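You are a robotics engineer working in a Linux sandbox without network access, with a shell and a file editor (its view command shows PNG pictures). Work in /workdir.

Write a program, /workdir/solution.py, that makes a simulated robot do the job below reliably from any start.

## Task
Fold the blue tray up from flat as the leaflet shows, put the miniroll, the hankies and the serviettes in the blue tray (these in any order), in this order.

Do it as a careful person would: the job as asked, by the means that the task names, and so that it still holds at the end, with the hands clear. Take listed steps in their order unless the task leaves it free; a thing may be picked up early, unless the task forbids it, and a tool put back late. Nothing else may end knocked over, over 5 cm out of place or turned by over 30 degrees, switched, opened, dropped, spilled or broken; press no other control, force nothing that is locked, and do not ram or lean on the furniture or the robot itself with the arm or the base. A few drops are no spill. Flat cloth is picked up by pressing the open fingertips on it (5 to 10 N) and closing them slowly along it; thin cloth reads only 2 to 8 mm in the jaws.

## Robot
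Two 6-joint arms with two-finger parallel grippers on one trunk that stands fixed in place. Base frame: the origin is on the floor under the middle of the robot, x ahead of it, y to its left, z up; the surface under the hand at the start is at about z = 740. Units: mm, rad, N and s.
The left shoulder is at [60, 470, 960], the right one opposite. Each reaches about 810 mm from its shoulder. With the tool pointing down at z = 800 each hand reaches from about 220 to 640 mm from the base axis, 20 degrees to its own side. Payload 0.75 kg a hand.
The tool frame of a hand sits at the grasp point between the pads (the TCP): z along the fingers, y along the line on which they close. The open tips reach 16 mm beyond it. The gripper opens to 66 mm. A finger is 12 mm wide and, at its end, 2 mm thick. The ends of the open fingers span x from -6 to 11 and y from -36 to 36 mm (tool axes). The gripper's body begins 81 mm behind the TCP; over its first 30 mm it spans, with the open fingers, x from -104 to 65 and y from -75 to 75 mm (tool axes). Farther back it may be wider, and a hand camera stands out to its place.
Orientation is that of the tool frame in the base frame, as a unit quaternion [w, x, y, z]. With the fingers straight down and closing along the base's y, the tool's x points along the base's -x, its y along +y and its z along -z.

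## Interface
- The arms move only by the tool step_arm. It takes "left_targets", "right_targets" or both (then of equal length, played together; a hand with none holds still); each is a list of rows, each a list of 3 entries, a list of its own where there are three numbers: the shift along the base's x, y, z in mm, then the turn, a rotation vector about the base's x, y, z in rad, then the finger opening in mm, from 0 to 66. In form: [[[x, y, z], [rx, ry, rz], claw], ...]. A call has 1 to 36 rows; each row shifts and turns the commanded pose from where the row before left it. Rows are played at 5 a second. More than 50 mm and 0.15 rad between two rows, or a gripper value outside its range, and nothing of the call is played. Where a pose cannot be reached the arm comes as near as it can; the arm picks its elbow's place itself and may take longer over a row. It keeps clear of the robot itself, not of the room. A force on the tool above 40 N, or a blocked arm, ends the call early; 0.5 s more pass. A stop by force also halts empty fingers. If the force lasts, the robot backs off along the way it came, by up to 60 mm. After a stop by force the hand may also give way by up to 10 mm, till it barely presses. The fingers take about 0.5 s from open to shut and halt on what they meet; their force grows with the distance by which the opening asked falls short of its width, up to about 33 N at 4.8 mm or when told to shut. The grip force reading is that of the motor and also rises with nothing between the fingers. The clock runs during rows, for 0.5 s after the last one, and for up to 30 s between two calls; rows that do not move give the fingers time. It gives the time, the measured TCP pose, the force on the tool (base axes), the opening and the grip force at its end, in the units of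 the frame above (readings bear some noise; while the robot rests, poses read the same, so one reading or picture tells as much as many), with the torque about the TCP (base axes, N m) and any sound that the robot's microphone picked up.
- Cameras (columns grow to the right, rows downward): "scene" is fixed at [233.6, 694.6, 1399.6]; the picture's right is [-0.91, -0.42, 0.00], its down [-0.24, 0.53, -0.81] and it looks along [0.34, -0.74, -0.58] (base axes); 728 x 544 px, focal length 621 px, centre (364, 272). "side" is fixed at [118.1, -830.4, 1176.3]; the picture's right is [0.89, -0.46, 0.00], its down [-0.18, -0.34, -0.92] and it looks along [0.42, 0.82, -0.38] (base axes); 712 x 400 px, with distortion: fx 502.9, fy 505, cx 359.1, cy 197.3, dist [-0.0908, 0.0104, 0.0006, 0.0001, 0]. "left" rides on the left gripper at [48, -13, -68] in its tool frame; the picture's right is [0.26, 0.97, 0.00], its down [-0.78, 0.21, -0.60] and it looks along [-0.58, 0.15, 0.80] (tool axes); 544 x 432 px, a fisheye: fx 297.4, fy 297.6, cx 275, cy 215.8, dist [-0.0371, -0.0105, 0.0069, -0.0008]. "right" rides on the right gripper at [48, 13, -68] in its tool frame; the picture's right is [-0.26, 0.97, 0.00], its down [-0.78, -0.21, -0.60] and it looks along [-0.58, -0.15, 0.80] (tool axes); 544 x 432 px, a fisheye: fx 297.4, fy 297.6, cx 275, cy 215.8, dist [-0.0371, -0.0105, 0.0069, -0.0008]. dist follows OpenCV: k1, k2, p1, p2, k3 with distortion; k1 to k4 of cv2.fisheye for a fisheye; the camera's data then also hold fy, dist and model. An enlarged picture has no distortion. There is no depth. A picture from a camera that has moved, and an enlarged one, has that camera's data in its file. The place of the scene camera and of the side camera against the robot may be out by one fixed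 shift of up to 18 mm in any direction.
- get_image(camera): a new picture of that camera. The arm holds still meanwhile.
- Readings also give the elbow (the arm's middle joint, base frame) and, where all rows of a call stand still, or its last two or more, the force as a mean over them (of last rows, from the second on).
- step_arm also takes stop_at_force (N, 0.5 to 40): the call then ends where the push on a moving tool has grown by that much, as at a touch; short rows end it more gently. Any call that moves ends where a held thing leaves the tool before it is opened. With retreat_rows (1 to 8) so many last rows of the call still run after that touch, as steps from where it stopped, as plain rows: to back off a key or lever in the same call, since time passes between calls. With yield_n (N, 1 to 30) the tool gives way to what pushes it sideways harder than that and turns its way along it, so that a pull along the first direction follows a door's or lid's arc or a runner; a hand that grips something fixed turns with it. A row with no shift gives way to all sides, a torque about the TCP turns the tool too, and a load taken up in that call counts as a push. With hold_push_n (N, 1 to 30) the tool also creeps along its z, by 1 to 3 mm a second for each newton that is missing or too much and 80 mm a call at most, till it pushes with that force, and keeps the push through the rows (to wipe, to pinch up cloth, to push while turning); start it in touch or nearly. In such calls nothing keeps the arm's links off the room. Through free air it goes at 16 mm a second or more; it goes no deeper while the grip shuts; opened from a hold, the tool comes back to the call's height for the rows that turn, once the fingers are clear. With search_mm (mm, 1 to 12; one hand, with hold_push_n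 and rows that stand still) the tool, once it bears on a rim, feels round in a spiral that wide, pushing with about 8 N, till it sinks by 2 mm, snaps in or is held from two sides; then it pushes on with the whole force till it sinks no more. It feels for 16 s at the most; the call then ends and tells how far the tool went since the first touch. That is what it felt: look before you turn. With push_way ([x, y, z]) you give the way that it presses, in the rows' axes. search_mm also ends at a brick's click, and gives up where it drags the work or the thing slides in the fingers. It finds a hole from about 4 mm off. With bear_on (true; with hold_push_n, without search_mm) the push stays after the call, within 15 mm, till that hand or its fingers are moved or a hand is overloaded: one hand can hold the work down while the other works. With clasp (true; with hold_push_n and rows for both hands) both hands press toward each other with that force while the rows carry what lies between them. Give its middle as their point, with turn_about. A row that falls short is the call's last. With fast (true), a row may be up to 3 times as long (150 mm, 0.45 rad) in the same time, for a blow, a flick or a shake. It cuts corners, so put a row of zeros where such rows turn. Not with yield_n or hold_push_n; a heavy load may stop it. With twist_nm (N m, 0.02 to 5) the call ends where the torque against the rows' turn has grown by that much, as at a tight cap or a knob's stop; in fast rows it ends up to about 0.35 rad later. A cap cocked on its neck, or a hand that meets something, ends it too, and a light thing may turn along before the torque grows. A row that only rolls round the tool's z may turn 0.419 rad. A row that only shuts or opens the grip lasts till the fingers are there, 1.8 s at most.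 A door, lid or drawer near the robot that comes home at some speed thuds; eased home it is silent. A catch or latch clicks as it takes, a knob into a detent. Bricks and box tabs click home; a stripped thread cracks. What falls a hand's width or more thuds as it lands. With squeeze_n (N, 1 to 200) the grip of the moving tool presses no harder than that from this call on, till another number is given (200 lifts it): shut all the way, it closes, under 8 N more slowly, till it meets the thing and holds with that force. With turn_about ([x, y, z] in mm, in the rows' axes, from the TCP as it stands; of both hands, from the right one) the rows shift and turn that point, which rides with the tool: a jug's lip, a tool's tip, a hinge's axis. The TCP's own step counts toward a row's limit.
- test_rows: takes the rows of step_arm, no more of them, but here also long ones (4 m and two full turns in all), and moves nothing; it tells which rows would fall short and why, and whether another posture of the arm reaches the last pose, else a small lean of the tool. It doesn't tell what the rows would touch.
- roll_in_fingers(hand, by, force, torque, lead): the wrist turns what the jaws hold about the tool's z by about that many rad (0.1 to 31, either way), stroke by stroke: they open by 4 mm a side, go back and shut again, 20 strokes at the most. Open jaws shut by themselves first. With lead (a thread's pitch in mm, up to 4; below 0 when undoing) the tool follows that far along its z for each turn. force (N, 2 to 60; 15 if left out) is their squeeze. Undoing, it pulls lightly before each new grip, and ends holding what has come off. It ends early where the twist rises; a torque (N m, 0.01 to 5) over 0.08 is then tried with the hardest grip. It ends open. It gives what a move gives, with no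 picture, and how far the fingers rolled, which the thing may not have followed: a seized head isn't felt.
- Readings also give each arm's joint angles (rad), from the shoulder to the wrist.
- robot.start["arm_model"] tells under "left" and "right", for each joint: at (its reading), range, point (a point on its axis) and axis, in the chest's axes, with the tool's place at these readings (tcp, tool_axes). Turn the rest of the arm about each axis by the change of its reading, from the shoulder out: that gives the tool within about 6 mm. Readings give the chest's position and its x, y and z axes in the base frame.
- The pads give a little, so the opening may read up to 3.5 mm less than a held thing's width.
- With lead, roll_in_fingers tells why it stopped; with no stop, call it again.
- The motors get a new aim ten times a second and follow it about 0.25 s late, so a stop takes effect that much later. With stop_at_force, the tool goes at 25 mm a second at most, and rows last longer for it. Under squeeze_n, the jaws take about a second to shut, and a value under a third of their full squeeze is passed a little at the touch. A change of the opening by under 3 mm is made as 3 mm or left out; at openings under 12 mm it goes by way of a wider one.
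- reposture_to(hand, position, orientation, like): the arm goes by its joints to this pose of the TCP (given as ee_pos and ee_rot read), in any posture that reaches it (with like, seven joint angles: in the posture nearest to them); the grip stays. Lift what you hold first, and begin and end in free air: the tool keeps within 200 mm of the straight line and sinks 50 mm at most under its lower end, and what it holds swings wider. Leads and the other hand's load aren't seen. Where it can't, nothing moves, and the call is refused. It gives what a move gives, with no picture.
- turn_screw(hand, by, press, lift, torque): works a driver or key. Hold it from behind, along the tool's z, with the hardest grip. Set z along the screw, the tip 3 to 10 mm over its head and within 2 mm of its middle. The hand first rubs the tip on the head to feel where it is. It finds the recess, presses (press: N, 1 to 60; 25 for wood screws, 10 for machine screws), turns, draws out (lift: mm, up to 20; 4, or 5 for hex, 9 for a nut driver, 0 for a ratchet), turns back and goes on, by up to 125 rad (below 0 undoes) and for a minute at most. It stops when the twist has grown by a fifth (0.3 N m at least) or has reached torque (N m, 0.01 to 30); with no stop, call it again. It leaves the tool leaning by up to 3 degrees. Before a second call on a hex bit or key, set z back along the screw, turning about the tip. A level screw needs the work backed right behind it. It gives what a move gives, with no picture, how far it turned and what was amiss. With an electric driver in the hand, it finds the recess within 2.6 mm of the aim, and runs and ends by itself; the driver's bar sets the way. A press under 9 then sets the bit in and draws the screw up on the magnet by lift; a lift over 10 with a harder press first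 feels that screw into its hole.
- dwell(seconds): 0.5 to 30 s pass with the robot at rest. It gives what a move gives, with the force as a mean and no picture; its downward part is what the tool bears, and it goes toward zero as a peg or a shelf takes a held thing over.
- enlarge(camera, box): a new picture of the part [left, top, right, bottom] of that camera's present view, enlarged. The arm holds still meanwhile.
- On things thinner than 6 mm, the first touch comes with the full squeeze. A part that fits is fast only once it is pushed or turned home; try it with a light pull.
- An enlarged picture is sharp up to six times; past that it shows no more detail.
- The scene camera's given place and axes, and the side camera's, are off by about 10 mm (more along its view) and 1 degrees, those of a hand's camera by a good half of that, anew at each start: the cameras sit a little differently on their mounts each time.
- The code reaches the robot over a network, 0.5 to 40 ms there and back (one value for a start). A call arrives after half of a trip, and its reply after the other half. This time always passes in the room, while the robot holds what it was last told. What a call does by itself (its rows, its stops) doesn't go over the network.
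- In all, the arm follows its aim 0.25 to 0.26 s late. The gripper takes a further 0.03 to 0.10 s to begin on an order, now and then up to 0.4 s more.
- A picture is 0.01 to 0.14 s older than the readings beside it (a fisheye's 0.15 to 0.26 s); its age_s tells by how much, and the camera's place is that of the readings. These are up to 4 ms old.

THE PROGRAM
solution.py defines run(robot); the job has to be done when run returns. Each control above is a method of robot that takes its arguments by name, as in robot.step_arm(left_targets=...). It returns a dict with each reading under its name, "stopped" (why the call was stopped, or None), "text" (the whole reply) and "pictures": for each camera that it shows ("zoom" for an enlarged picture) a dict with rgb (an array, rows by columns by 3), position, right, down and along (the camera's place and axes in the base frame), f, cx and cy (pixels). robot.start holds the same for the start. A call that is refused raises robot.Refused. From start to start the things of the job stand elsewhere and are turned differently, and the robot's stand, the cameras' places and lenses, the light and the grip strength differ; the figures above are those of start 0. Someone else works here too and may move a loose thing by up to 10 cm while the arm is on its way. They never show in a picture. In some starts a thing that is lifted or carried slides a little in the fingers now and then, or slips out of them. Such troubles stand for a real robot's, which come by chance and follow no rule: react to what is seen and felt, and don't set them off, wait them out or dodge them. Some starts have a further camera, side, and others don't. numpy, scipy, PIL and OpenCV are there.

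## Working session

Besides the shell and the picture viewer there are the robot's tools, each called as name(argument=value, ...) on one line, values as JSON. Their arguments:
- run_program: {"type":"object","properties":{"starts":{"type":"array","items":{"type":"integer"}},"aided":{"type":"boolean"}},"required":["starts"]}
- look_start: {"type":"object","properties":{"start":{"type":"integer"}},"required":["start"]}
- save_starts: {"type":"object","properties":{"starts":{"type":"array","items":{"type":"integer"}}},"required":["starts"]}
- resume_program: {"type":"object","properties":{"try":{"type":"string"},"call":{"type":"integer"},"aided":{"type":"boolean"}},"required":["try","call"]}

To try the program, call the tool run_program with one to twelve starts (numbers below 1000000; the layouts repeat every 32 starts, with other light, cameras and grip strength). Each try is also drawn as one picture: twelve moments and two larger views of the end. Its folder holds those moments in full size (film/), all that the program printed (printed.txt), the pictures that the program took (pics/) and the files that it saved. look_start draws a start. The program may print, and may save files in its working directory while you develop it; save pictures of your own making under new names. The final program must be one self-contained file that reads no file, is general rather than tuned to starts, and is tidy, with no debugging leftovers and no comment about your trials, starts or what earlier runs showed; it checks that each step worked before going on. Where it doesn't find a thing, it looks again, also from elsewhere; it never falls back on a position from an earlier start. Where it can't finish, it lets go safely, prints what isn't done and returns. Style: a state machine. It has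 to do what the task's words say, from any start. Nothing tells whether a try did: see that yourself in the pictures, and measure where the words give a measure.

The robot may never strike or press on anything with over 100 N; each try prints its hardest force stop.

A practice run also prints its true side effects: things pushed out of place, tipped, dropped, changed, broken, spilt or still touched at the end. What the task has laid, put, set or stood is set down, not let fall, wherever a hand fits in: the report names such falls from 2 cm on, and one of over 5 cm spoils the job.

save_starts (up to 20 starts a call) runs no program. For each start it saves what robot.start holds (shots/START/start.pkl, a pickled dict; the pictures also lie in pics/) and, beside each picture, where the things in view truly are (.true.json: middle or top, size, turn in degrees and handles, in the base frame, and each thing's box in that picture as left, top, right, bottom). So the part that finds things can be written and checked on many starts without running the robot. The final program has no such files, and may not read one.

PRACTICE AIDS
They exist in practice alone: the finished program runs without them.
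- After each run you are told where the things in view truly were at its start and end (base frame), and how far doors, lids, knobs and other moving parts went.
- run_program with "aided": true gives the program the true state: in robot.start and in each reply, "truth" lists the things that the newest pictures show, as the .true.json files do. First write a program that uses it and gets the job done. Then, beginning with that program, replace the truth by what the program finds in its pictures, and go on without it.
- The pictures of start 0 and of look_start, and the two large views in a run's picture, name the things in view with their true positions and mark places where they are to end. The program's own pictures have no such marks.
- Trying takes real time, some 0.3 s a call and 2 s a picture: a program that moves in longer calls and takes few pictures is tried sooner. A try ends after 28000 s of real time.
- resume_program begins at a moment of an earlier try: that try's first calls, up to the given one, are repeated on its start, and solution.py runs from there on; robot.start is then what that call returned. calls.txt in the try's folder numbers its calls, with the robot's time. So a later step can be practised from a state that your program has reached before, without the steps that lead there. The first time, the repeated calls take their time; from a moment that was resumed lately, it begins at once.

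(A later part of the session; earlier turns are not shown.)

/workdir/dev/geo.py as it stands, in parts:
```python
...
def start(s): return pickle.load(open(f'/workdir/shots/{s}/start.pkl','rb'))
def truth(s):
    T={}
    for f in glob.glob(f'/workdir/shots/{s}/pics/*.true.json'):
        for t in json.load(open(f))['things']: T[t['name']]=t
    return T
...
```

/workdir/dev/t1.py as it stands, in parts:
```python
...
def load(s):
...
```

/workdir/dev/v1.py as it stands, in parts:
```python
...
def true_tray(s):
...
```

```bash
cd /workdir; cat dev/lib0.py; for f in e14 e15 e16 e17 e18 e19 e20 x1 t1 t2 geo v1; do echo "--- $f"; cat dev/$f.py; done; cat dev/mont.py; nproc; free -g
```

```text
import numpy as np, time, json
from scipy.spatial.transform import Rotation as Rot
np.set_printoptions(precision=1,suppress=True,linewidth=200)
rad=np.radians
def unit(v):
    v=np.asarray(v,float); return v/np.linalg.norm(v)
def quat2R(q): return Rot.from_quat([q[1],q[2],q[3],q[0]]).as_matrix()
def R2quat(R):
    q=Rot.from_matrix(R).as_quat(); return [float(q[3]),float(q[0]),float(q[1]),float(q[2])]
def rv(v): return Rot.from_rotvec(v).as_matrix()
def logR(R): return Rot.from_matrix(R).as_rotvec()
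def frame(z,y):
    z=unit(z); y=unit(np.asarray(y,float)-z*np.dot(y,z)); return np.c_[np.cross(y,z),y,z]
def lean(az,tilt,roll=0):
    """tool leaning by tilt deg toward azimuth az; roll 0: jaws close level, across the lean"""
    a,t=rad(az),rad(tilt)
    z=[np.cos(a)*np.sin(t),np.sin(a)*np.sin(t),-np.cos(t)]
    return frame(z,[-np.sin(a),np.cos(a),0])@rv([0,0,rad(roll)])
SH={'left':np.array([60,470,960.]),'right':np.array([60,-470,960.])}
J6=[0,1,3,4,5,6]
def Ry(a): c,s=np.cos(a),np.sin(a); return np.array([[c,0,s],[0,1,0],[-s,0,c]])
def Rx(a): c,s=np.cos(a),np.sin(a); return np.array([[1,0,0],[0,c,-s],[0,s,c]])
def Rz(a): c,s=np.cos(a),np.sin(a); return np.array([[c,-s,0],[s,c,0],[0,0,1]])
TOOL0=np.array([[0,0,1],[0,1,0],[-1,0,0.]])
UPPER,FORE,HAND,CRANK=305.9,300.,199.8,0.1974
LIM=np.array([[-3.05,3.05],[-1.81,1.2217],[.035,3.1],[-3.05,3.05],[-1.83,2.19],[-3.05,3.05]])
class Kin:
    def __init__(s,h): s.m=-1 if h=='left' else 1; s.sh=SH[h]
    def chain(s,q):
        A=Rz(s.m*q[0]); el=s.sh+A@Ry(q[1]+CRANK)@[0,0,UPPER]
        B=A@Ry(q[1]+q[2]-np.pi/2); wr=el+B[:,0]*FORE
        C=B@Rx(s.m*q[3]); D=C@Ry(q[4]); R=D@Rx(s.m*q[5])@TOOL0
        ax=np.array([s.m*A[:,2],A[:,1],A[:,1],s.m*B[:,0],C[:,1],s.m*D[:,0]])
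        return wr+R[:,2]*HAND,R,ax,np.array([s.sh,s.sh,el,wr,wr,wr])
    def fk(s,q):
        p,R,ax,pt=s.chain(q); return p,R,np.r_[np.cross(ax,p-pt).T,ax.T]
    def ik(s,p,R,near=None):
        w=p-R[:,2]*HAND-s.sh; r=np.hypot(w[0],w[1]); d=min(np.hypot(r,w[2]),UPPER+FORE-.01)
        az=np.arctan2(w[1],w[0])
        a=np.arctan2(r,w[2])-np.arccos((UPPER**2+d*d-FORE**2)/(2*UPPER*d))
        b=np.pi-np.arccos((UPPER**2+FORE**2-d*d)/(2*UPPER*FORE))
        q2=a-CRANK; q3=b+CRANK
        M=(Rz(az)@Ry(q2+q3-np.pi/2)).T@R@TOOL0.T
        q5=np.arccos(np.clip(M[0,0],-1,1)); q4=np.arctan2(M[1,0],-M[2,0]); q6=np.arctan2(M[0,1],M[0,2])
        q=np.array([s.m*az,q2,q3,s.m*q4,q5,s.m*q6])
        if near is not None:
            c=[q,q*[1,1,1,1,-1,1]+[0,0,0,np.pi,0,np.pi]]
            for x in c: x[3:]=near[3:]+(x[3:]-near[3:]+np.pi)%(2*np.pi)-np.pi
            q=min(c,key=lambda x:abs(x-near).sum())
        return q
    def margin(s,q): return min((q-LIM[:,0]).min(),(LIM[:,1]-q).min())
PLAY=np.array([3.5,13,10,3,6,3])*1e-3
KP=np.array([60,140,170,15,30,10.])
class Arm:
    def __init__(s,h,r):
        s.h=h; s.K=Kin(h); s.q=np.array(r[h+'_joint angles'])[J6]
        s.p=np.array(r[h+'_ee_pos']); s.R=quat2R(r[h+'_ee_rot']); s.g=r[h+'_grip_width']
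        s.off=np.array([0,0,16.]); s.t=s.p+s.R@s.off; s.F=np.zeros(3)
        s.cp,s.cR=s.p.copy(),s.R.copy(); s.s=np.zeros(6); s.bp=np.zeros(3); s.bR=np.zeros(3)
    def aim(s,t,R,F):
        q=s.K.ik(t-R@s.off,R,s.q); s.s=np.clip(s.s+(q-s.q)/0.002,-1,1); s.q=q
        _,_,J=s.K.fk(q); Jt=(J[:3]+np.cross(J[3:].T,R@s.off).T)/1000
        p,Q,_=s.K.fk(q+PLAY*s.s+Jt.T@F/KP)
        s.t,s.R,s.F=t,R,F
        return p+s.bp,rv(s.bR)@Q
    def plan(s,wps,v,w):
        t,R,g,F=s.t,s.R,s.g,s.F; out=[]
        for wp in wps:
            wp=list(wp)+[None]*4
            t2=t if wp[0] is None else np.asarray(wp[0],float)
            R2=R if wp[1] is None else wp[1]
            g2=g if wp[2] is None else wp[2]
            F2=F if wp[3] is None else np.asarray(wp[3],float)
            d=logR(R2@R.T)
            if np.linalg.norm(d)>.5:
                qa=s.K.ik(t-R@s.off,R,s.q); qb=s.K.ik(t2-R2@s.off,R2)
                n=int(np.ceil(max(np.linalg.norm(t2-t)/v,np.linalg.norm(d)/w,abs(qb-qa).max()/w)))
                for i in range(1,n+1): out.append((t+(t2-t)*i/n,s.K.fk(qa+(qb-qa)*i/n)[1],g2,F+(F2-F)*i/n))
                t,R,g,F=t2,R2,g2,F2; continue
            n=max(1,int(np.ceil(np.linalg.norm(t2-t)/v)),int(np.ceil(np.linalg.norm(d)/w)),int(np.ceil(np.linalg.norm(F2-F)/3)))
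            for i in range(1,n+1): out.append((t+(t2-t)*i/n,rv(d*i/n)@R,g2,F+(F2-F)*i/n))
            t,R,g,F=t2,R2,g2,F2
        return out
    def rows(s,pl):
        out=[]
        for t,R,g,F in pl:
            p,Q=s.aim(t,R,F); s.g=g
            d=p-s.cp; a=logR(Q@s.cR.T)
            d*=min(1,49.5/max(np.linalg.norm(d),1e-9)); a*=min(1,.149/max(np.linalg.norm(a),1e-9))
            out.append([[float(x) for x in d],[float(x) for x in a],float(g)]); s.cp=s.cp+d; s.cR=rv(a)@s.cR
        return out
class Rig:
    def __init__(s,robot,model=None):
        s.r=robot; s.last=robot.start; s.truth={}; s.cams={}
        s.take(robot.start)
        s.A={h:Arm(h,s.last) for h in SH}
    def take(s,r):
        if 'left_ee_pos' in r: s.last=r
        for t in r.get('truth',[]) or []: s.truth[t['name']]=t
        s.seen=[t['name'] for t in r.get('truth',[]) or []]
        return r
    def pos(s,h): return np.array(s.last[h+'_ee_pos'])
    def R(s,h): return quat2R(s.last[h+'_ee_rot'])
    def tip(s,h): return s.pos(h)+s.R(h)@s.A[h].off
    def point(s,h,off):
        a=s.A[h]; off=np.array(off,float); a.t=a.t+a.R@(off-a.off); a.off=off
    def ctip(s,h): return s.A[h].t.copy()
    def F(s,h): return np.array(s.last[h+'_contact_force'])
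    def resync(s,h):
        a=s.A[h]; a.cp,a.cR=s.pos(h),s.R(h); a.t,a.R=s.tip(h),s.R(h); a.F=np.zeros(3); a.s*=0
        a.q=np.array(s.last[h+'_joint angles'])[J6]
    def go(s,left=None,right=None,v=25,w=0.1,rest=0,free=False,**kw):
        P={h:s.A[h].plan(W,v,w) for h,W in (('left',left),('right',right)) if W}
        n=max(len(p) for p in P.values())+rest
        for p in P.values(): p+= [p[-1]]*(n-len(p))
        for i in range(0,n,36):
            r=s.take(s.r.step_arm(**{h+'_targets':s.A[h].rows(pl[i:i+36]) for h,pl in P.items()},**kw))
            extra=[l for l in r['text'].split('\n') if not l.startswith(('left_','right_','t:','chest','left joints','right joints','stops so far'))]
            if extra: print('   !!',' | '.join(extra)[:300])
            if r['stopped']:
                for h in SH:
                    if h in P or 'passed its limit' in r['text']: s.resync(h)
                return r
            for h in P:
                if h+' hand out of reach' in r['text']: s.resync(h); free=False
        if free:
            for h in P:
                a=s.A[h]; e=logR(a.R@s.R(h).T); a.bR+=.7*e; a.bp+=.7*(a.t-a.R@a.off-s.pos(h))
        return r
    def best(s,h,t,R):
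        K=s.A[h].K; return min((R,R@Rz(np.pi)),key=lambda Q:abs(K.ik(t-16*Q[:,2],Q)[5]))
    def angles(s):
        N=['front wall','back wall','left front ear','left back ear','right front ear','right back ear','left outer wall','left wall top','left inner wall','right outer wall','right wall top','right inner wall']
        o=[]
        for n in N:
            t=s.truth.get('blue tray '+n)
            if t and abs(t['now'])>1.5: o.append(''.join(x[0] for x in n.split())+('=' if 'blue tray '+n in s.seen else '~')+'%.1f'%t['now'])
        t=s.truth.get('blue tray',{})
        return ' '.join(o)+' | %s %s t%s'%(t.get('centre'),t.get('yaw'),t.get('tilt'))
    def log(s,tag,*hs):
        o='%s t=%.0f '%(tag,s.last['t'])
        for h in hs: o+='%s tip%s err%s F%s w%.0f '%(h[0],s.loc(s.tip(h)),s.T.T@(s.tip(h)-s.ctip(h)),s.T.T@s.F(h),s.last[h+'_grip_width'])
        print(o,s.angles())
    def set_tray(s):
        t=s.truth['blue tray']; a=(t['yaw']+90+90)%180-90
        s.yaw=a; s.T=rv([0,0,rad(a)]); s.c=np.array([t['centre'][0],t['centre'][1],740.])
    def P(s,x,y,z): return s.c+s.T@np.array([x,y,z],float)
    def loc(s,p): return s.T.T@(p-s.c)
    def L(s,az,tilt,roll=0): return lean(az+s.yaw,tilt,roll)
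    def snap(s,cam,pt=None,size=120):
        if pt is None: return s.take(s.r.get_image(camera=cam))
        c=s.cams.setdefault(cam,None) or s.r.start.get('pictures',{}).get(cam) or s.r.get_image(camera=cam)['pictures'][cam]; s.cams[cam]=c; d=np.asarray(pt)-c['position']
        u=c['cx']+c['f']*d@c['right']/(d@c['along']); v=c['cy']+c['f']*d@c['down']/(d@c['along'])
        k=c['f']*size/(d@c['along']); H,W=c['rgb'].shape[:2]
        box=[int(max(0,u-k)),int(max(0,v-k*H/W)),int(min(W,u+k)),int(min(H,v+k*H/W))]
        return s.take(s.r.enlarge(camera=cam,box=box))
--- e14
def run(robot):
    g=Rig(robot); settle(g); now=lambda n:g.truth['blue tray '+n]['now']
    hold(g,'left',0,35,20)
    ear(g,'right',-1); ear(g,'right',1)
    g.snap('side',g.P(0,-100,40),130); g.snap('right')
    if min(now('right front ear'),now('right back ear'))<60: return
    end(g,'right',X_)
    g.snap('right')
--- e15
def run(robot):
    g=Rig(robot); settle(g); now=lambda n:g.truth['blue tray '+n]['now']
    g.snap('side')
    hold(g,'left',0,60,22)
    ear2(g,'right',-1,now('front wall'),now('right front ear')); ear2(g,'right',1,now('back wall'),now('right back ear'))
    g.snap('side',g.P(0,-100,40),130); g.snap('right')
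    if min(now('right front ear'),now('right back ear'))<60: return
    end(g,'right',X_)
    g.snap('right')
--- e16
def run(robot):
    g=Rig(robot); settle1(g,'right'); now=lambda n:g.truth['blue tray '+n]['now']
    end(g,'right',-X_)
    g.snap('right')
--- e17
def run(robot):
    g=Rig(robot); settle(g); now=lambda n:g.truth['blue tray '+n]['now']
    hold(g,'left',26,35,24,w=26)
    over(g,'right',-1,-65,14,now('front wall'),147,dw=8)
    over(g,'right',-1,-65,14,now('front wall'),162)
    rehold(g,'left',-26,35,24,26)
    over(g,'right',1,-70,18,now('back wall'),162)
    rehold(g,'left',0,55,22,56); g.snap('side',g.P(0,0,0),250)
    ear2(g,'right',-1,now('front wall'),now('right front ear')); ear2(g,'right',1,now('back wall'),now('right back ear'))
    g.snap('right')
    if min(now('right front ear'),now('right back ear'))<60: return
    end(g,'right',-X_)
    g.snap('right')
--- e18
def run(robot):
    g=Rig(robot); settle(g); now=lambda n:g.truth['blue tray '+n]['now']
    hold(g,'left',28,60,14,w=24)
    over(g,'right',-1,-60,14,now('front wall'),147,dw=8); g.log('L','left')
    rehold(g,'left',-28,60,14,24)
    over(g,'right',1,-70,18,now('back wall'),149,dw=8); g.log('L','left')
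    if not 80<now('back wall')<105: return
    rehold(g,'left',0,65,16,56)
    ear2(g,'right',-1,now('front wall'),now('right front ear'),al=89); ear2(g,'right',1,now('back wall'),now('right back ear'),al=89)
    g.snap('right')
    if min(now('right front ear'),now('right back ear'))<60: return
    end(g,'right',-X_)
    g.snap('right')
--- e19
def run(robot):
    g=Rig(robot); settle1(g,'right'); now=lambda n:g.truth['blue tray '+n]['now']
    g.snap('side')
    ear2(g,'right',-1,86,-24); ear2(g,'right',1,92,-34)
    g.snap('right')
    if min(now('right front ear'),now('right back ear'))<60: return
    end(g,'right',-X_)
    g.snap('right')
--- e20
import pickle
def run(robot):
    g=Rig(robot); g.set_tray(); out=[]; rng=np.random.default_rng(1)
    park={h:(np.array([300,SIDE[h]*330,1000.]),lean(0,0)) for h in SH}
    def keep(h):
        r=g.r.get_image(camera=h); out.append((h,r['pictures'][h],{k:v for k,v in g.last.items() if k.startswith(h)},g.ctip(h),g.A[h].R))
    for h in SH: keep(h)
    for h in ('right','left'):
        o=OTHER[h]; g.go(**{o:[park[o]]},v=40,w=.14); K=g.A[h].K; L=[]
        while len(L)<(22 if h=='right' else 12):
            a,b=rng.uniform(-28,28,2)*(rng.random()<.75); ro=rng.uniform(-180,180) if len(L)%2 else rng.uniform(-100,100)
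            R=post(g,a,b,-np.array([np.cos(rad(ro)),np.sin(rad(ro)),0]))
            cam=R@[47,0,-68]; d=R@[-.3,0,.95]; T=g.P(rng.uniform(-30,30),rng.uniform(-60,60),0)
            t=T-d*rng.uniform(200,290)-cam+R[:,2]*16; q=K.ik(t-16*R[:,2],R)
            if K.margin(q)>.12 and t[2]>815 and t[0]<g.c[0]+60 and (t-100*R[:,2])[0]<g.c[0]+60 and t[0]>230 and SIDE[h]*t[1]>-110 and SIDE[h]*(t-200*R[:,2])[1]>-110: L.append((q[5],t,R))
        L.sort(key=lambda x:x[0])
        g.go(**{h:[(None,L[0][2])]},v=40,w=.14)
        for _,t,R in L:
            r=g.go(**{h:[(t,R)]},v=35,w=.14,rest=2); keep(h)
        g.go(**{h:[(g.ctip(h)+Z*80,)]},v=40)
    pickle.dump(out,open('cal.pkl','wb'))
--- x1
import pickle
np.set_printoptions(precision=1,suppress=True,linewidth=200,floatmode='fixed',sign=' ')
def run(robot):
    b=Body(robot); A=b.arms; log=[]; pics=[]; T={t['name']:t for t in robot.start['truth']}
    def note(tag):
        for h,a in A.items(): log.append((h,tag,a.q.copy(),a.heading.copy(),a.lag(),a.force.copy()))
    def shot(*cams):
        for c in cams:
            r=robot.get_image(camera=c); pics.append((c,r['pictures'][c],{k:v for k,v in r.items() if k.startswith(('left','right'))}))
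            for t in r['truth']: T[t['name']]=t
    def wiggle(tag,n=1):
        q0={h:a.q.copy() for h,a in A.items()}
        for s in (.06,0,-.06,0)*n:
            b.go({h:[(a.chain(q0[h]+s)[0]+a.chain(q0[h]+s)[1]@a.point,a.chain(q0[h]+s)[1])] for h,a in A.items()},speed=20,rate=.05,rest=1); note(tag)
    for a in A.values(): a.play=a.play*0+.002
    b.go({h:[(np.array([280,SIDE[h]*330,1020.]),posture(-X))] for h in A},speed=40,rate=.14,rest=2); note('s1'); shot('scene','left','right')
    wiggle('w1')
    b.go({h:[(np.array([450,SIDE[h]*380,1000.]),posture(-X,-15))] for h in A},speed=40,rate=.14,rest=2); note('s2'); shot('left','right')
    t=T['blue tray']; c=np.array([t['centre'][0],t['centre'][1],740.])
    for k,(y,z,az,l,tl) in enumerate([(170,200,90,0,0),(190,140,110,15,20),(170,150,180,-15,-25),(190,150,180,15,10),(170,170,-135,25,0),(165,150,-90,30,15),(160,135,-90,10,-15)]):
        W={}
        for h,a in A.items():
            R=posture(level(rad(az)*SIDE[h]),l,tl*SIDE[h]); W[h]=[(a.reachable(c+[-25,SIDE[h]*y,z]+R[:,2]*[100,100,0],R),R)]
        b.go(W,speed=35,rate=.14,rest=2); note('v%d'%k); shot('left','right')
    wiggle('w2')
    P={h:c+turn(Z*rad((t['yaw']+180)%180-90))@[0,SIDE[h]*140,0] for h in A}
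    b.go({h:[(P[h]+Z*40,posture(-SIDE[h]*Y,15),0)] for h in A},free=True,rest=1); b.go({h:[(P[h]+Z*20,)] for h in A},free=True); note('t0')
    b.go({h:[(P[h]-Z*5,)] for h in A},speed=2.5); note('t1')
    for F in (0,3,6):
        b.go({h:[(None,None,None,-Z*F)] for h in A},rest=1); log.append(('touch',F,{h:(a.read_q,a.force) for h,a in A.items()})); print(F,[(a.where(),a.force) for a in A.values()])
    b.go({h:[(None,None,None,Z*0),(P[h]+Z*100,)] for h in A})
    pickle.dump((log,pics,T),open('cal.pkl','wb'))
--- t1
import pickle,sys,time
sys.path.insert(0,'dev'); from geo import start; from v1 import true_tray
exec(open('src/a_arm.py').read()+open('src/b_see.py').read())
np.set_printoptions(precision=1,suppress=True,linewidth=220,floatmode='fixed',sign=' ')
def load(s):
    log,pics,T=pickle.load(open(f'runs/047_start{s}/cal.pkl','rb')); S=start(s)
    arms={h:Arm(h,S) for h in SIDE}; cams={h:Camera(arms[h]) for h in SIDE}; cams['scene']=Camera(); P=[]
    A=lambda c:(lambda u,_,v:u@v)(*np.linalg.svd(np.c_[c['right'],c['down'],c['along']]))
    for h,c,_ in pics:
        if h in arms:
            a=arms[h]; p0,R0=Arm(h,S).read_pose; m=R0.T@(S['pictures'][h]['position']-p0); M=R0.T@A(S['pictures'][h]); R=A(c)@M.T
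            a.read_q=a.solve(c['position']-R@m,R)
        P.append(Picture(c,cams[h]))
    t=[l for l in log if l[0]=='touch'][1][2]
    return arms,cams,P,[(arms[h],t[h][0],TABLE+1.5+6*np.sin(rad(15))) for h in SIDE]
def draw(tray,P,cols=4,w=380,f='my/m.png'):
    ims=[]
    for p in P:
        im=p.data['rgb'].copy(); k,px,n=tray.silhouette(p); k2,_,_=tray.match(p,3)
        for i,u in zip(k,px): cv2.circle(im,tuple((u*16).astype(int)),32,(0,255,0) if i in k2 else (255,0,0),-1,cv2.LINE_AA,4)
        ims.append(cv2.resize(im,(w,int(w*.79)),interpolation=cv2.INTER_AREA))
    while len(ims)%cols: ims.append(ims[0]*0)
    cv2.imwrite(f,np.vstack([np.hstack(ims[i:i+cols]) for i in range(0,len(ims),cols)])[...,::-1])
FLAT=np.r_[40,40,.2,np.full(12,1e-4)]
if __name__=='__main__':
  for s in (6,13,22,30,11):
    arms,cams,P,touch=load(s); t0=time.time(); c,y=true_tray(s); tr=np.r_[c[:2],y]
    sh=lambda t:(t.state[:3]-tr)*[1,1,57.3]
    for p in P[:3]: t=find_blank(p); print(s,'find',sh(t),int(t.overlap([p])),t.agreement([p]))
    tray=find_blank(P[0]); t1=time.time()
    Fit(tray,tray.state.copy(),FLAT,P[:7],True).run((40,30,20,12,6))
    F=Fit(tray,tray.state.copy(),FLAT,P,True).run((20,12,6,3,3))
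    def rep(tag):
        print(tag,sh(tray),[tray.agreement([p]) for p in P][:0],tuple(map(int,tray.agreement(P))),'%.1f %.1f'%(t1-t0,time.time()-t1))
        for h in SIDE:
            a=arms[h]; q=[t for t in touch if t[0] is a][0]; p,R=a.chain(q[1]+a.offset)[:2]; print('   ',h[0],deg(a.offset),cams[h].error[:3],deg(cams[h].error[3:]),'touch',(p+16*R[:,2])[2]-q[2],'slack',deg(np.sqrt(np.mean([p.slack**2 for p in P if p.arm is a],0))))
    rep('all'); F=Fit(tray,tray.state.copy(),FLAT,P,True,touch).run((3,3)); rep('touch'); print('    sd',F.spread[-30:][[6,7,8,12,13,14]],cams['scene'].error[:3],deg(cams['scene'].error[3:]))
    if s==22: draw(tray,P)
--- t2
exec(open('dev/t1.py').read().split("if __name__")[0])
ims=[]
for s in (13,22):
    arms,cams,P,touch=load(s)
    for p in P[:4]:
        im=p.data['rgb'].copy(); im2=im//2; im2[p.blue]=(0,0,255); im2[p.warm]=(160,100,0)
        ims.append(np.vstack([cv2.resize(x,(380,290),interpolation=cv2.INTER_AREA) for x in (im,im2)]))
cv2.imwrite('my/a.png',np.vstack([np.hstack(ims[:4]),np.hstack(ims[4:])])[...,::-1])
--- geo
import numpy as np, cv2, pickle, json, glob
def project(c,P):
    d=np.asarray(P,float)-c['position']
    x,y,z=d@c['right'],d@c['down'],d@c['along']
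    f=c['f']; fy=c.get('fy',f); m=c.get('model')
    if m=='fisheye':
        r=np.hypot(x,y); th=np.arctan2(r,z); k=c['dist']; t2=th*th
        s=th*(1+t2*(k[0]+t2*(k[1]+t2*(k[2]+t2*k[3]))))/np.maximum(r,1e-9)
        a,b=x*s,y*s
    else:
        z=np.where(z>1,z,np.nan); a,b=x/z,y/z
        if m=='radial':
            k1,k2,p1,p2,k3=c['dist']; r2=a*a+b*b; g=1+r2*(k1+r2*(k2+r2*k3))
            a,b=a*g+2*p1*a*b+p2*(r2+2*a*a),b*g+p1*(r2+2*b*b)+2*p2*a*b
    return np.stack([c['cx']+f*a,c['cy']+fy*b],-1)
def ortho(c,z,x0,x1,y0,y1,s=1.):
    # up = +x, left = +y
    X,Y=np.meshgrid(np.arange(x1,x0,-s),np.arange(y1,y0,-s),indexing='ij')
    uv=np.nan_to_num(project(c,np.stack([X,Y,np.full_like(X,z)],-1)),nan=-9).astype(np.float32)
    return cv2.remap(np.ascontiguousarray(c['rgb']),uv[...,0],uv[...,1],cv2.INTER_LINEAR)
def start(s): return pickle.load(open(f'/workdir/shots/{s}/start.pkl','rb'))
def truth(s):
    T={}
    for f in glob.glob(f'/workdir/shots/{s}/pics/*.true.json'):
        for t in json.load(open(f))['things']: T[t['name']]=t
    return T
def loadpic(f):
    c=json.load(open(f[:-4]+'.json'))
    for k in ('position','right','down','along'): c[k]=np.array(c[k])
    c['rgb']=cv2.imread(f)[...,::-1].copy(); return c
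--- v1
import sys; sys.path.insert(0,'dev')
from vis import *; from geo import start,truth
import pickle
from scipy.optimize import least_squares
np.set_printoptions(precision=2,suppress=True,linewidth=200)
G0=np.array([130.5,128.5,127,143,114,165,63,239.])
def outline(G):
    w,e0,e1,c0,c1,ee,iw,ie=G; S=[]
    for sx in (1,-1):
        S.append(((sx*w,-98),(sx*w,98),(sx,0),14))
        for sy in (1,-1):
            S+=[((sx*e0,sy*109),(sx*e1,sy*139),(sx,0),4),((sx*(e1+(c1-e1)*.2),sy*(c0+(ee-c0)*.2)),(sx*(e1+(c1-e1)*.8),sy*(c0+(ee-c0)*.8)),(sx*.86,sy*.5),3),((sx*109,sy*ee),(sx*76,sy*ee),(0,sy),4),((sx*iw,sy*180),(sx*iw,sy*234),(sx,0),5),((sx*51,sy*ie),(sx*59,sy*ie),(0,sy),2),((sx*3,sy*ie),(sx*18,sy*ie),(0,sy),2)]
    P=np.concatenate([np.linspace(a,b,n) for a,b,_,n in S]); N=np.concatenate([[m]*n for _,_,m,n in S])
    return np.c_[P,np.full(len(P),2.8)],np.c_[N,np.zeros(len(P))]
def true_tray(s):
    T=truth(s); t=T['blue tray']; a=rad((t['yaw']+180)%180-90); A=[];B=[]
    L={'front wall':(-98.5,0),'back wall':(98.5,0),'left inner wall':(0,209),'right inner wall':(0,-209),'left outer wall':(0,140),'right outer wall':(0,-140),'left wall top':(0,174.7),'right wall top':(0,-174.7)}
    c=np.array(t['centre'][:2]); D=[np.array(T['blue tray '+n]['centre'][:2]) for n in L if 'blue tray '+n in T]; Q=[L[n] for n in L if 'blue tray '+n in T]
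    D.append(c); Q.append((0,0)); D=np.array(D); Q=np.array(Q,float)
    best=None
    for sg in (1,-1):
        r=least_squares(lambda x:((sg*Q@Rz(x[2])[:2,:2].T+x[:2])-D).ravel(),[*c,a])
        if best is None or r.cost<best.cost: best=r
    return np.array([*best.x[:2],740.]),(best.x[2]+np.pi/2)%np.pi-np.pi/2
def search(B,uv,n,rng):
    d=np.arange(-rng-4,rng+4.1,.5); V=sample(B,uv[:,None]+n[:,None]*d[:,None])
    ins,out=V[:,:-12],V[:,12:]; g=V[:,4:-8]-V[:,8:-4]; dd=d[6:-6]
    sc=np.where((ins>.1)&(out<-.06),g,0); sc=np.nan_to_num(sc)*(1-.4*abs(dd)/rng)
    k=sc.argmax(1); i=np.arange(len(k)); ok=sc[i,k]>.05
    w=np.nan_to_num(g)*(abs(dd-dd[k][:,None])<=1.5); w=np.maximum(w,0)**2
    return (w@dd)/np.maximum(w.sum(1),1e-9),ok
def fit(c,cen,yaw,G):
    P,N=outline(G); W=P@Rz(yaw).T+cen; NW=N@Rz(yaw).T; B=blueness(c['rgb']); A=axes(c)
    pr=lambda x,W:lens(c,(W-c['position']-x[:3])@(rv(x[3:])@A))
    x=np.zeros(6); S=np.array([10,10,10,.05,.05,.05])
    for rng in (30,30,20,14,8,5,3,3):
        uv=pr(x,W); t=pr(x,W+np.cross(NW,[0,0,1]))-uv; n=np.c_[t[:,1],-t[:,0]]; n/=np.linalg.norm(n,axis=1)[:,None]; n*=np.sign(((pr(x,W+NW)-uv)*n).sum(1))[:,None]
        d,ok=search(B,uv,n,rng); m=uv+n*d[:,None]
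        r=least_squares(lambda x:np.r_[((pr(x,W)-m)*n).sum(1)[ok]/.5,x/S],x,x_scale=S,loss='cauchy',f_scale=rng/2.5); x=r.x
    return x,ok,m,n,((pr(x,W)-m)*n).sum(1),np.sqrt(np.diag(np.linalg.inv(r.jac.T@r.jac)))
if __name__=='__main__':
    out={}
    for s in range(32):
        cen,yaw=true_tray(s); st=start(s)
        for h in ('left','right'):
            c=st['pictures'][h]; x,ok,m,n,res,sd=fit(c,cen,yaw,G0); out[s,h]=(x,ok,m,n,res,sd,cen,yaw)
            print(s,h[0],ok.sum(),'%.2f'%np.sqrt(np.mean(res[ok]**2)),x[:3].round(0),np.degrees(x[3:]).round(1),'sd',sd[:3].round(1),np.degrees(sd[3:]).round(1))
    pickle.dump(out,open('my/v1.pkl','wb'))
    R=np.array([np.where(v[1],v[4],np.nan) for v in out.values()]); print(np.nanmedian(R,0).round(1))
import sys,glob,os
from PIL import Image,ImageDraw
# mont.py run [cols] [width] [pattern/indices]
run=sys.argv[1]
if run=='last': run=sorted(glob.glob('/workdir/runs/*'))[-1]
elif not os.path.isdir(run): run=sorted(glob.glob('/workdir/runs/%s*'%run))[-1]
cols=int(sys.argv[2]) if len(sys.argv)>2 else 3
w=int(sys.argv[3]) if len(sys.argv)>3 else 480
fs=[f for f in sorted(glob.glob(run+'/pics/*.png')) if '/000_' not in f]
if len(sys.argv)>4:
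    a=sys.argv[4]
    if a=='film': fs=sorted(glob.glob(run+'/film/*.png'))
    elif ':' in a: fs=eval('fs[%s]'%a)
    elif a[0].isdigit() or a[0]=='-': fs=[fs[int(i)] for i in a.split(',')]
    else: fs=[f for f in fs if a in os.path.basename(f)]
    if len(sys.argv)>5: fs=eval('fs[%s]'%sys.argv[5])
ims=[Image.open(f).convert('RGB') for f in fs]
h=max(int(w*i.size[1]/i.size[0]) for i in ims)
M=Image.new('RGB',(cols*w,h*((len(ims)+cols-1)//cols)))
for k,(f,i) in enumerate(zip(fs,ims)):
    i=i.resize((w,int(w*i.size[1]/i.size[0])),Image.LANCZOS); ImageDraw.Draw(i).text((3,3),os.path.basename(f)[:-4],fill=(255,255,0))
    M.paste(i,((k%cols)*w,(k//cols)*h))
M.save('/workdir/my/m.png'); print(run,len(ims),M.size)
2
               total        used        free      shared  buff/cache   available
Mem:               3           0           3           0           0           3
Swap:              0           0           0
```

```bash
cd /workdir; ls runs | tail -30; cat runs/045*/printed.txt | cut -c1-230 | tail -40; python3 -c "
import json;d=json.load(open('shots/0/pics/000_scene.true.json'));print(json.dumps(d)[:3000])"; ls shots/0 shots/0/pics
```

```text
027_start0
027_start32
027_start64
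027_start96
028_start32
029_start0
030_start0
031_start0
032_start0
033_start0
034_start0
035_start0
036_start0
037_start0
038_start0
039_start0
040_start0
041_start0
042_start0
043_start0
044_start0
045_start0
046_start25
046_start7
047_start11
047_start13
047_start19
047_start22
047_start30
047_start6
A t=273 r tip[   0.8 -175.7   62.7] err[ 0.8 -0.5 -1.7] F[-0.3 -1.  -6.3] w66  fw=88.3 bw=88.3 lfe=-23.7 lbe=-33.8 rfe=93.8 rbe=90.3 row=14.7 rwt=9.4 riw=30.8 | [400.0, -38.0, 741.0] -94.0 t0
B t=277 r tip[  2.4 -43.7 106.6] err[ 2.4 -3.5 -4.6] F[ -7.3 -10.4   0. ] w66  fw=88.3 bw=88.3 lfe=-23.7 lbe=-33.8 rfe=93.8 rbe=90.3 row=90.4 rwt=12.3 riw=34.0 | [400.0, -38.0, 741.0] -94.0 t0
C t=280 r tip[   0.9 -148.6   60.2] err[ 0.9  1.7 -1.2] F[-4.8 -4.   1.7] w66  fw=88.3 bw=88.3 lfe=-23.7 lbe=-33.8 rfe=93.8 rbe=90.3 row=43.0 riw=16.5 | [400.0, -38.0, 741.0] -94.0 t0
D t=283 r tip[ -0.7 -65.7  82.7] err[-0.7  1.4 -5.1] F[ -7.  -13.1   3.6] w66  fw=88.3 bw=88.3 lfe=-23.7 lbe=-33.8 rfe=93.8 rbe=91.8 row=90.5 rwt=12.7 riw=28.9 | [400.0, -38.0, 741.0] -94.0 t0
E1 t=285 r tip[ -1.2 -56.2  67.5] err[-1.2 -0.6 -7.3] F[-5.4 -6.9  7.8] w66  fw=88.3 bw=88.3 lfe=-23.7 lbe=-33.8 rfe=93.8 rbe=92.4 row=90.5 rwt=65.2 riw=32.4 | [400.0, -38.0, 741.0] -94.0 t0
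E2 t=287 r tip[ -1.3 -58.5  54.2] err[-1.3 -2.9 -2.7] F[-4.5 -1.2 11. ] w66  fw=88.3 bw=88.3 lfe=-23.7 lbe=-33.8 rfe=89.5 rbe=89.5 row=88.6 rwt=98.7 riw=37.5 | [400.0, -38.0, 741.0] -94.0 t0
F1 t=289 r tip[  2.9 -78.3 114.3] err[ 2.9  0.7 -5.7] F[ 1.8  0.4 -5.2] w66  fw=88.3 bw=88.3 lfe=-23.7 lbe=-33.8 rfe=89.4 rbe=89.4 row=49.2 rwt=50.6 riw=17.2 | [400.0, -38.0, 741.0] -94.0 t0
F2 t=291 r tip[  -1.4 -165.5   95.6] err[-1.4 -0.4 -3.5] F[0.4 1.1 3.4] w66  fw=88.3 bw=88.3 lfe=-23.6 lbe=-33.8 rfe=89.4 rbe=89.4 row=49.2 rwt=50.6 riw=17.2 | [400.0, -38.0, 741.0] -94.0 t0
G0 t=294 r tip[  1.8 -91.6  48.3] err[ 1.8 -0.1 -3.3] F[-4.8 -6.3  2.8] w66  fw=88.3 bw=88.3 lfe=-23.6 lbe=-33.8 rfe=89.8 rbe=89.8 row=90.0 rwt=87.2 riw=25.9 | [400.0, -38.0, 741.0] -94.0 t0
G1 t=296 r tip[ -0.1 -95.   28.5] err[-0.1 -2.1 -3.6] F[0.3 2.2 4.6] w44  fw=88.3 bw=88.3 lfe=-23.6 lbe=-33.8 rfe=89.5 rbe=89.5 row=88.7 rwt=98.2 riw=44.7 | [400.0, -38.0, 741.0] -94.0 t0
G2 t=297 r tip[ -0.2 -98.4  21.4] err[-0.2 -1.3 -2.9] F[2.2 3.7 4.5] w34  fw=88.3 bw=88.3 lfe=-23.6 lbe=-33.8 rfe=89.5 rbe=89.5 row=89.0 rwt=98.5 riw=57.8 | [400.0, -38.0, 741.0] -94.0 t0
pinch t=298 r tip[   1.1 -104.7   20.5] err[ 1.1 -1.7 -0.5] F[4.6 5.6 1.6] w8  fw=87.9 bw=87.8 lfe=-23.6 lbe=-33.8 rfe=89.7 rbe=89.7 row=90.0 rwt=71.4 riw=108.8 | [401.0, -38.0, 741.0] -93.0 t0
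sq15 ff18 t=299 r tip[   1.1 -104.7   20.5] err[ 1.1  0.3 -0.5] F[5.5 6.8 1.1] w9  fw=87.9 bw=87.8 lfe=-23.6 lbe=-33.8 rfe=89.6 rbe=89.6 row=90.0 rwt=71.5 riw=108.6 | [401.0, -38.0, 741.0] -93.0 t0
sq8 ff8 t=300 r tip[   1.1 -104.7   20.4] err[ 1.1  0.3 -0.6] F[5.1 7.  0.3] w9  fw=87.9 bw=87.8 lfe=-23.6 lbe=-33.8 rfe=89.6 rbe=89.6 row=89.9 rwt=72.5 riw=107.6 | [401.0, -38.0, 741.0] -93.0 t0
sq4 ff5 t=301 r tip[   1.1 -104.5   19.9] err[ 1.1  0.5 -1.1] F[5.4 6.6 0.3] w9  fw=87.9 bw=87.8 lfe=-23.6 lbe=-33.8 rfe=89.6 rbe=89.6 row=89.8 rwt=77.2 riw=103.1 | [401.0, -38.0, 741.0] -93.0 t0
sq2 ff5 t=302 r tip[   1.1 -104.5   19.9] err[ 1.1  0.5 -1.1] F[ 4.6  5.8 -1.3] w9  fw=87.9 bw=87.8 lfe=-23.6 lbe=-33.8 rfe=89.6 rbe=89.6 row=89.8 rwt=77.2 riw=103.0 | [401.0, -38.0, 741.0] -93.0 t0
   !! heard: click, click
drag4 t=304 r tip[   0.4 -104.9   15.3] err[ 0.4  0.1 -0.7] F[-1.4 -0.9  7.2] w9  fw=87.9 bw=87.8 lfe=-23.6 lbe=-33.8 rfe=89.6 rbe=89.6 row=89.7 rwt=80.6 riw=99.7 | [401.0, -38.0, 741.0] -93.0 t0
drag8 t=305 r tip[   1.  -104.6   12. ] err[1.  0.4 1. ] F[0.3 1.  8.9] w9  fw=87.9 bw=87.8 lfe=-23.6 lbe=-33.8 rfe=89.6 rbe=89.6 row=89.7 rwt=80.6 riw=99.7 | [401.0, -38.0, 741.0] -93.0 t0
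drag14 t=306 r tip[   1.1 -104.8    9.7] err[1.1 0.2 3.7] F[-4.5 -4.4 15. ] w9  fw=88.0 bw=87.9 lfe=-23.6 lbe=-33.8 rfe=89.6 rbe=89.6 row=90.0 rwt=80.7 riw=99.7 | [401.0, -38.0, 741.0] -93.0 t0
roll5 q[0.59, 0.18, -0.27] t=309 r tip[  -0.1 -105.4    8.8] err[-0.1  1.7 -0.5] F[-7.4 -7.4 14.8] w9  fw=88.0 bw=87.9 lfe=-23.6 lbe=-33.8 rfe=89.9 rbe=89.9 row=90.4 rwt=81.6 riw=98.8 | [400.0, -38.0, 741.0] -94.0 t0
roll10 q[2.33, -0.49, -0.29] t=310 r tip[   0.2 -106.7    7.9] err[ 0.2  2.8 -1.3] F[ -7.6 -10.6  11.5] w12  fw=88.0 bw=87.9 lfe=-23.6 lbe=-33.8 rfe=90.0 rbe=90.0 row=90.4 rwt=82.7 riw=97.8 | [400.0, -38.0, 741.0] -94.0 t0
roll15 q[2.41, -0.43, -0.26] t=311 r tip[   0.7 -108.7    7.2] err[ 0.7  2.9 -2.4] F[ -7.7 -10.7  11. ] w17  fw=88.1 bw=88.0 lfe=-23.6 lbe=-33.8 rfe=90.0 rbe=90.0 row=90.4 rwt=83.6 riw=96.8 | [401.0, -38.0, 741.0] -93.0 t0
roll20 q[2.57, -0.49, -0.18] t=312 r tip[   1.  -110.9    6.1] err[ 1.   2.5 -4.2] F[ -8.5 -12.1  10.5] w22  fw=88.1 bw=88.0 lfe=-23.6 lbe=-33.8 rfe=90.0 rbe=90.0 row=90.4 rwt=83.9 riw=96.5 | [401.0, -38.0, 741.0] -93.0 t0
ease t=313 r tip[   1.1 -111.5    6. ] err[ 1.1  1.9 -4.3] F[-5.3 -7.6 -0.2] w24  fw=88.1 bw=88.0 lfe=-23.6 lbe=-33.8 rfe=90.0 rbe=90.0 row=90.4 rwt=83.9 riw=96.4 | [401.0, -38.0, 742.0] -93.0 t0
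ease t=314 r tip[   1.1 -111.5    6. ] err[ 1.1  2.  -4.3] F[-4.6 -7.4 -0.3] w24  fw=88.1 bw=88.0 lfe=-23.6 lbe=-33.8 rfe=90.0 rbe=90.0 row=90.4 rwt=83.9 riw=96.4 | [401.0, -38.0, 741.0] -93.0 t0
open t=316 r tip[   1.9 -113.     7.5] err[ 1.9  0.4 -2.8] F[-0.8 -1.5  0.4] w30  fw=88.1 bw=88.0 lfe=-23.6 lbe=-33.8 rfe=89.6 rbe=89.6 row=89.6 rwt=83.6 riw=95.7 | [401.0, -38.0, 741.0] -93.0 t0
ended t=318  fw=88.1 bw=88.0 lfe=-23.6 lbe=-33.8 rfe=89.6 rbe=89.6 row=89.6 rwt=83.6 riw=95.7 | [401.0, -38.0, 741.0] -93.0 t0
{"time_s": 0.0, "things": [{"name": "blue tray", "centre": [428.0, -38.0, 741.0], "size": [216.0, 133.0, 3.0], "yaw": -92.0, "tilt": 0, "foot_top_z": [740.0, 743.0], "box": [377, 273, 506, 379]}, {"name": "miniroll", "centre": [532.0, 359.0, 789.0], "size": [52.0, 52.0, 98.0], "yaw": -37.0, "tilt": 0, "foot_top_z": [740.0, 838.0], "box": [222, 429, 276, 517]}, {"name": "blue tray inside", "top": [432.0, -38.0, 743.0], "size": [172.0, 106.0], "yaw": -92.0}, {"name": "hankies", "centre": [681.0, -271.0, 753.0], "size": [105.0, 50.0, 26.0], "yaw": 89.0, "tilt": 0, "foot_top_z": [740.0, 766.0], "box": [339, 193, 383, 232]}, {"name": "serviettes", "centre": [589.0, -413.0, 758.0], "size": [100.0, 52.0, 36.0], "yaw": 93.0, "tilt": 0, "foot_top_z": [740.0, 776.0], "box": [410, 169, 448, 208]}, {"name": "blue tray left front ear", "centre": [338.0, 101.0, 741.0], "handles": [[343.0, 126.0, 741.0]], "moves": "turns", "axis": [1.0, -0.04, 0.0], "pivot": [334.0, 71.0, 741.0], "now": 0.0, "shut_open": [90.0, 0.0], "box": [450, 378, 504, 420]}, {"name": "blue tray right wall top", "centre": [421.0, -212.0, 741.0], "moves": "turns", "axis": [-1.0, 0.04, 0.0], "pivot": [421.0, -209.0, 741.0], "now": 0.0, "shut_open": [90.0, 0.0], "box": [446, 254, 515, 274]}, {"name": "blue tray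 right front ear", "centre": [326.0, -168.0, 741.0], "handles": [[329.0, -193.0, 741.0]], "moves": "turns", "axis": [-1.0, 0.04, 0.0], "pivot": [325.0, -138.0, 741.0], "now": 0.0, "shut_open": [90.0, 0.0], "box": [507, 277, 545, 306]}, {"name": "blue tray right outer wall", "centre": [422.0, -177.0, 741.0], "moves": "turns", "axis": [-1.0, 0.04, 0.0], "pivot": [424.0, -146.0, 741.0], "now": 0.0, "shut_open": [90.0, 0.0], "box": [432, 255, 516, 295]}, {"name": "blue tray left wall top", "centre": [436.0, 137.0, 741.0], "moves": "turns", "axis": [1.0, -0.04, 0.0], "pivot": [436.0, 134.0, 741.0], "now": 0.0, "shut_open": [90.0, 0.0], "box": [359, 377, 444, 412]}, {"name": "blue tray right inner wall", "centre": [419.0, -247.0, 741.0], "handles": [[418.0, -270.0, 741.0]], "moves": "turns", "axis": [-1.0, 0.04, 0.0], "pivot": [421.0, -216.0, 741.0], "now": 0.0, "shut_open": [90.0, 0.0], "box": [447, 238, 523, 272]}, {"name": "blue tray left outer wall", "centre": [434.0, 102.0, 741.0], "moves": "turns", "axis": [1.0, -0.04, 0.0], "pivot": [433.0, 71.0, 741.0], "now": 0.0, "shut_open": [90.0, 0.0], "box": [357, 350, 462, 411]}, {"name": "blue tray left inner wall", "centre": [437.0, 171.0, 741.0], "handles": [[438.0, 195.0, 741.0]], "moves": "turns", "axis": [1.0, -0.04, 0.0], "pivot": [436.0, 140.0, 741.0], "now": 0.0, "shut_open": [90.0, 0.0], "box": [339, 380, 442, 445]}, {"name": "blue tray front wall", "centre": [330.0, -33.0, 741.0], "moves": "turns", "axis": [0.04, 1.0, 0.0], "pivot": [362.0, -35.0, 741.0], "now": 0.0, "shut_open": [90.0, 0.0], "box": [463, 296, 542, 393]}, {"name": "blue tray right back ear", "centre": [519.0, -176.0, 741.0], "handles": [[514.0, -201.0, 741.0]], "moves
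shots/0:
pics
start.pkl

shots/0/pics:
000_left.json
000_left.png
000_left.true.json
000_right.json
000_right.png
000_right.true.json
000_scene.json
000_scene.png
000_scene.true.json
000_side.json
000_side.png
000_side.true.json
```

```bash
cd /workdir; cat > dev/lay2.py <<'E'
import sys; sys.path.insert(0,'dev')
from geo import *; from v1 import true_tray
for s in range(32):
    T=truth(s); c,y=true_tray(s); R=np.array([[np.cos(y),-np.sin(y)],[np.sin(y),np.cos(y)]]); S=start(s)
    o='%2d tray %3.0f %4.0f %3.0f |'%(s,c[0],c[1],np.degrees(y))
    for n in ('miniroll','hankies','serviettes'):
        t=T.get(n)
        if t: p=np.array(t['centre'][:2]); l=(p-c[:2])@R; o+=' %s %3.0f %4.0f y%4.0f (%4.0f %4.0f)'%(n[:3],*p,(t['yaw']+90)%180-90,*l)
    o+=' | sc %s'%np.round(S['pictures']['scene']['position']).astype(int)
    print(o,[n for n in T if not n.startswith('blue') and n not in ('miniroll','hankies','serviettes')] if s<2 else '')
E
python3 dev/lay2.py
python3 - <<'E'
import cv2,numpy as np
ims=[cv2.resize(cv2.imread(f'/workdir/shots/{s}/pics/000_scene.png'),(500,374),interpolation=cv2.INTER_AREA) for s in (0,3,9,14,21,27)]
cv2.imwrite('/workdir/my/a.png',np.vstack([np.hstack(ims[:3]),np.hstack(ims[3:])]))
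E
```

```text
 0 tray 428  -38  -2 | min 532  359 y -37 (  87  401) han 681 -271 y  89 ( 263 -222) ser 589 -413 y -87 ( 177 -368) | sc [ 234  695 1400] []
 1 tray 444   24   4 | min 469  327 y  68 (  47  300) han 399 -349 y  52 ( -72 -369) ser 631 -295 y  79 ( 163 -332) | sc [ 402 -587 1623] []
 2 tray 342 -108 -24 | min 553  250 y -90 (  45  413) han 501 -446 y  32 ( 284 -243) ser 542 -313 y  -8 ( 267 -105) | sc [  14  378 1558] 
 3 tray 433  -99  24 | min 480  353 y  82 ( 227  393) han 690 -423 y -12 ( 102 -401) ser 432 -401 y -51 (-125 -275) | sc [ 218  740 1392] 
 4 tray 441  -84   6 | min 625  272 y -70 ( 222  333) han 693 -340 y -87 ( 222 -282) ser 445 -483 y -85 ( -41 -397) | sc [ 275  836 1639] 
 5 tray 429   61  -2 | min 423  406 y  34 ( -19  345) han 635 -319 y -57 ( 221 -371) ser 466 -354 y  87 (  54 -413) | sc [ -36 1340 1777] 
 6 tray 485  -38  -0 | min 596  360 y  49 ( 110  399) han 660 -331 y -42 ( 175 -292) ser 491 -374 y  37 (   6 -336) | sc [ 201  647 1446] 
 7 tray 466    4 -21 | min 692  277 y  72 ( 111  336) han 712 -356 y -63 ( 360 -246) ser 557 -368 y -76 ( 220 -314) | sc [ 166  418 1595] 
 8 tray 425   18  10 | min 576  276 y -57 ( 193  229) han 574 -347 y -29 (  84 -385) ser 383 -322 y  76 (-100 -327) | sc [-216  469 1817] 
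 9 tray 400  -67   6 | min 485  428 y  60 ( 135  484) han 702 -290 y -26 ( 277 -252) ser 499 -409 y -71 (  63 -350) | sc [ 108  694 1390] 
10 tray 429  -56  26 | min 494  322 y  70 ( 224  312) han 675 -238 y -46 ( 141 -271) ser 404 -401 y  74 (-174 -299) | sc [ 849 -468 1652] 
11 tray 371 -129   7 | min 421  300 y  67 ( 100  420) han 535 -400 y -83 ( 132 -288) ser 400 -471 y -51 ( -11 -343) | sc [ 286  470 1575] 
12 tray 429   18 -13 | min 640  366 y -26 ( 129  386) han 512 -301 y  14 ( 151 -293) ser 410 -350 y -86 (  62 -363) | sc [ -54  774 1748] 
13 tray 488  -71  -4 | min 445  279 y -36 ( -65  347) han 700 -415 y  68 ( 234 -329) ser 475 -400 y -17 (   9 -329) | sc [ 125  928 1583] 
14 tray 345  -43 -16 | min 329  354 y -28 (-122  378) han 695 -294 y -15 ( 405 -147) ser 448 -366 y   3 ( 187 -283) | sc [ 348 1049 1595] 
15 tray 452  -58  34 | min 604  281 y -27 ( 316  196) han 424 -514 y -14 (-278 -363) ser 447 -325 y  74 (-153 -219) | sc [ 804  278 1635] 
16 tray 438  -18  22 | min 563  285 y -17 ( 229  235) han 614 -427 y  32 (  11 -445) ser 413 -302 y -17 (-129 -254) | sc [ 338  687 1404] 
17 tray 427  -16 -14 | min 496  332 y  71 ( -17  355) han 578 -409 y -67 ( 242 -344) ser 298 -332 y   5 ( -48 -337) | sc [ 764 -437 1665] 
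18 tray 476 -103 -15 | min 526  265 y  27 ( -47  369) han 649 -297 y  42 ( 218 -142) ser 478 -436 y  -2 (  89 -321) | sc [ 861 -563 1570] 
19 tray 412   27  45 | min 385  271 y -51 ( 155  190) han 469 -383 y  86 (-252 -329) ser 377 -311 y  77 (-265 -213) | sc [ 170 -661 1461] 
20 tray 399  -43  15 | min 517  280 y  -1 ( 197  282) han 584 -370 y -46 (  95 -364) ser 323 -334 y  67 (-148 -262) | sc [ 392  621 1479] 
21 tray 414  -27   8 | min 642  145 y -38 ( 250  137) han 594 -361 y -84 ( 129 -357) ser 375 -434 y  13 ( -98 -397) | sc [ 124 -669 1510] 
22 tray 451    1 -15 | min 695  284 y  49 ( 162  337) han 646 -346 y  14 ( 279 -284) ser 429 -382 y -78 (  79 -375) | sc [ 290  562 1480] 
23 tray 377   -2  10 | min 516  276 y  14 ( 187  248) han 352 -321 y  42 ( -82 -309) ser 520 -448 y  65 (  60 -464) | sc [ 296 -748 1511] 
24 tray 431  -17   2 | min 574  318 y  82 ( 154  330) han 410 -388 y -10 ( -34 -370) ser 661 -281 y  -3 ( 221 -272) | sc [ 306 -764 1466] 
25 tray 412  -24  14 | min 514  382 y -70 ( 196  370) han 706 -360 y  69 ( 205 -397) ser 492 -411 y -77 ( -15 -395) | sc [ 863 -977 1670] 
26 tray 401  -53 -23 | min 616  286 y -30 (  67  396) han 453 -333 y  62 ( 157 -238) ser 500 -490 y  86 ( 261 -364) | sc [-191  648 1702] 
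27 tray 447  -69  22 | min 528  257 y  -4 ( 197  272) han 622 -450 y -72 (  19 -419) ser 409 -406 y  74 (-162 -298) | sc [ 202 -881 1354] 
28 tray 498    6   3 | min 561  322 y -90 (  81  311) han 658 -442 y -57 ( 134 -457) ser 485 -295 y  16 ( -30 -300) | sc [ 461 -828 1440] 
29 tray 403  -12 -26 | min 289  273 y  42 (-227  207) han 497 -334 y -49 ( 225 -249) ser 336 -417 y   5 ( 116 -394) | sc [ 653  378 1647] 
30 tray 347 -133  23 | min 619  254 y -79 ( 401  252) han 735 -386 y  58 ( 260 -383) ser 306 -446 y -12 (-159 -273) | sc [ -29  348 1611] 
31 tray 490   21  12 | min 719  303 y -75 ( 285  225) han 673 -418 y -10 (  84 -469) ser 474 -327 y  34 ( -91 -337) | sc [ 130 -698 1444] 
```

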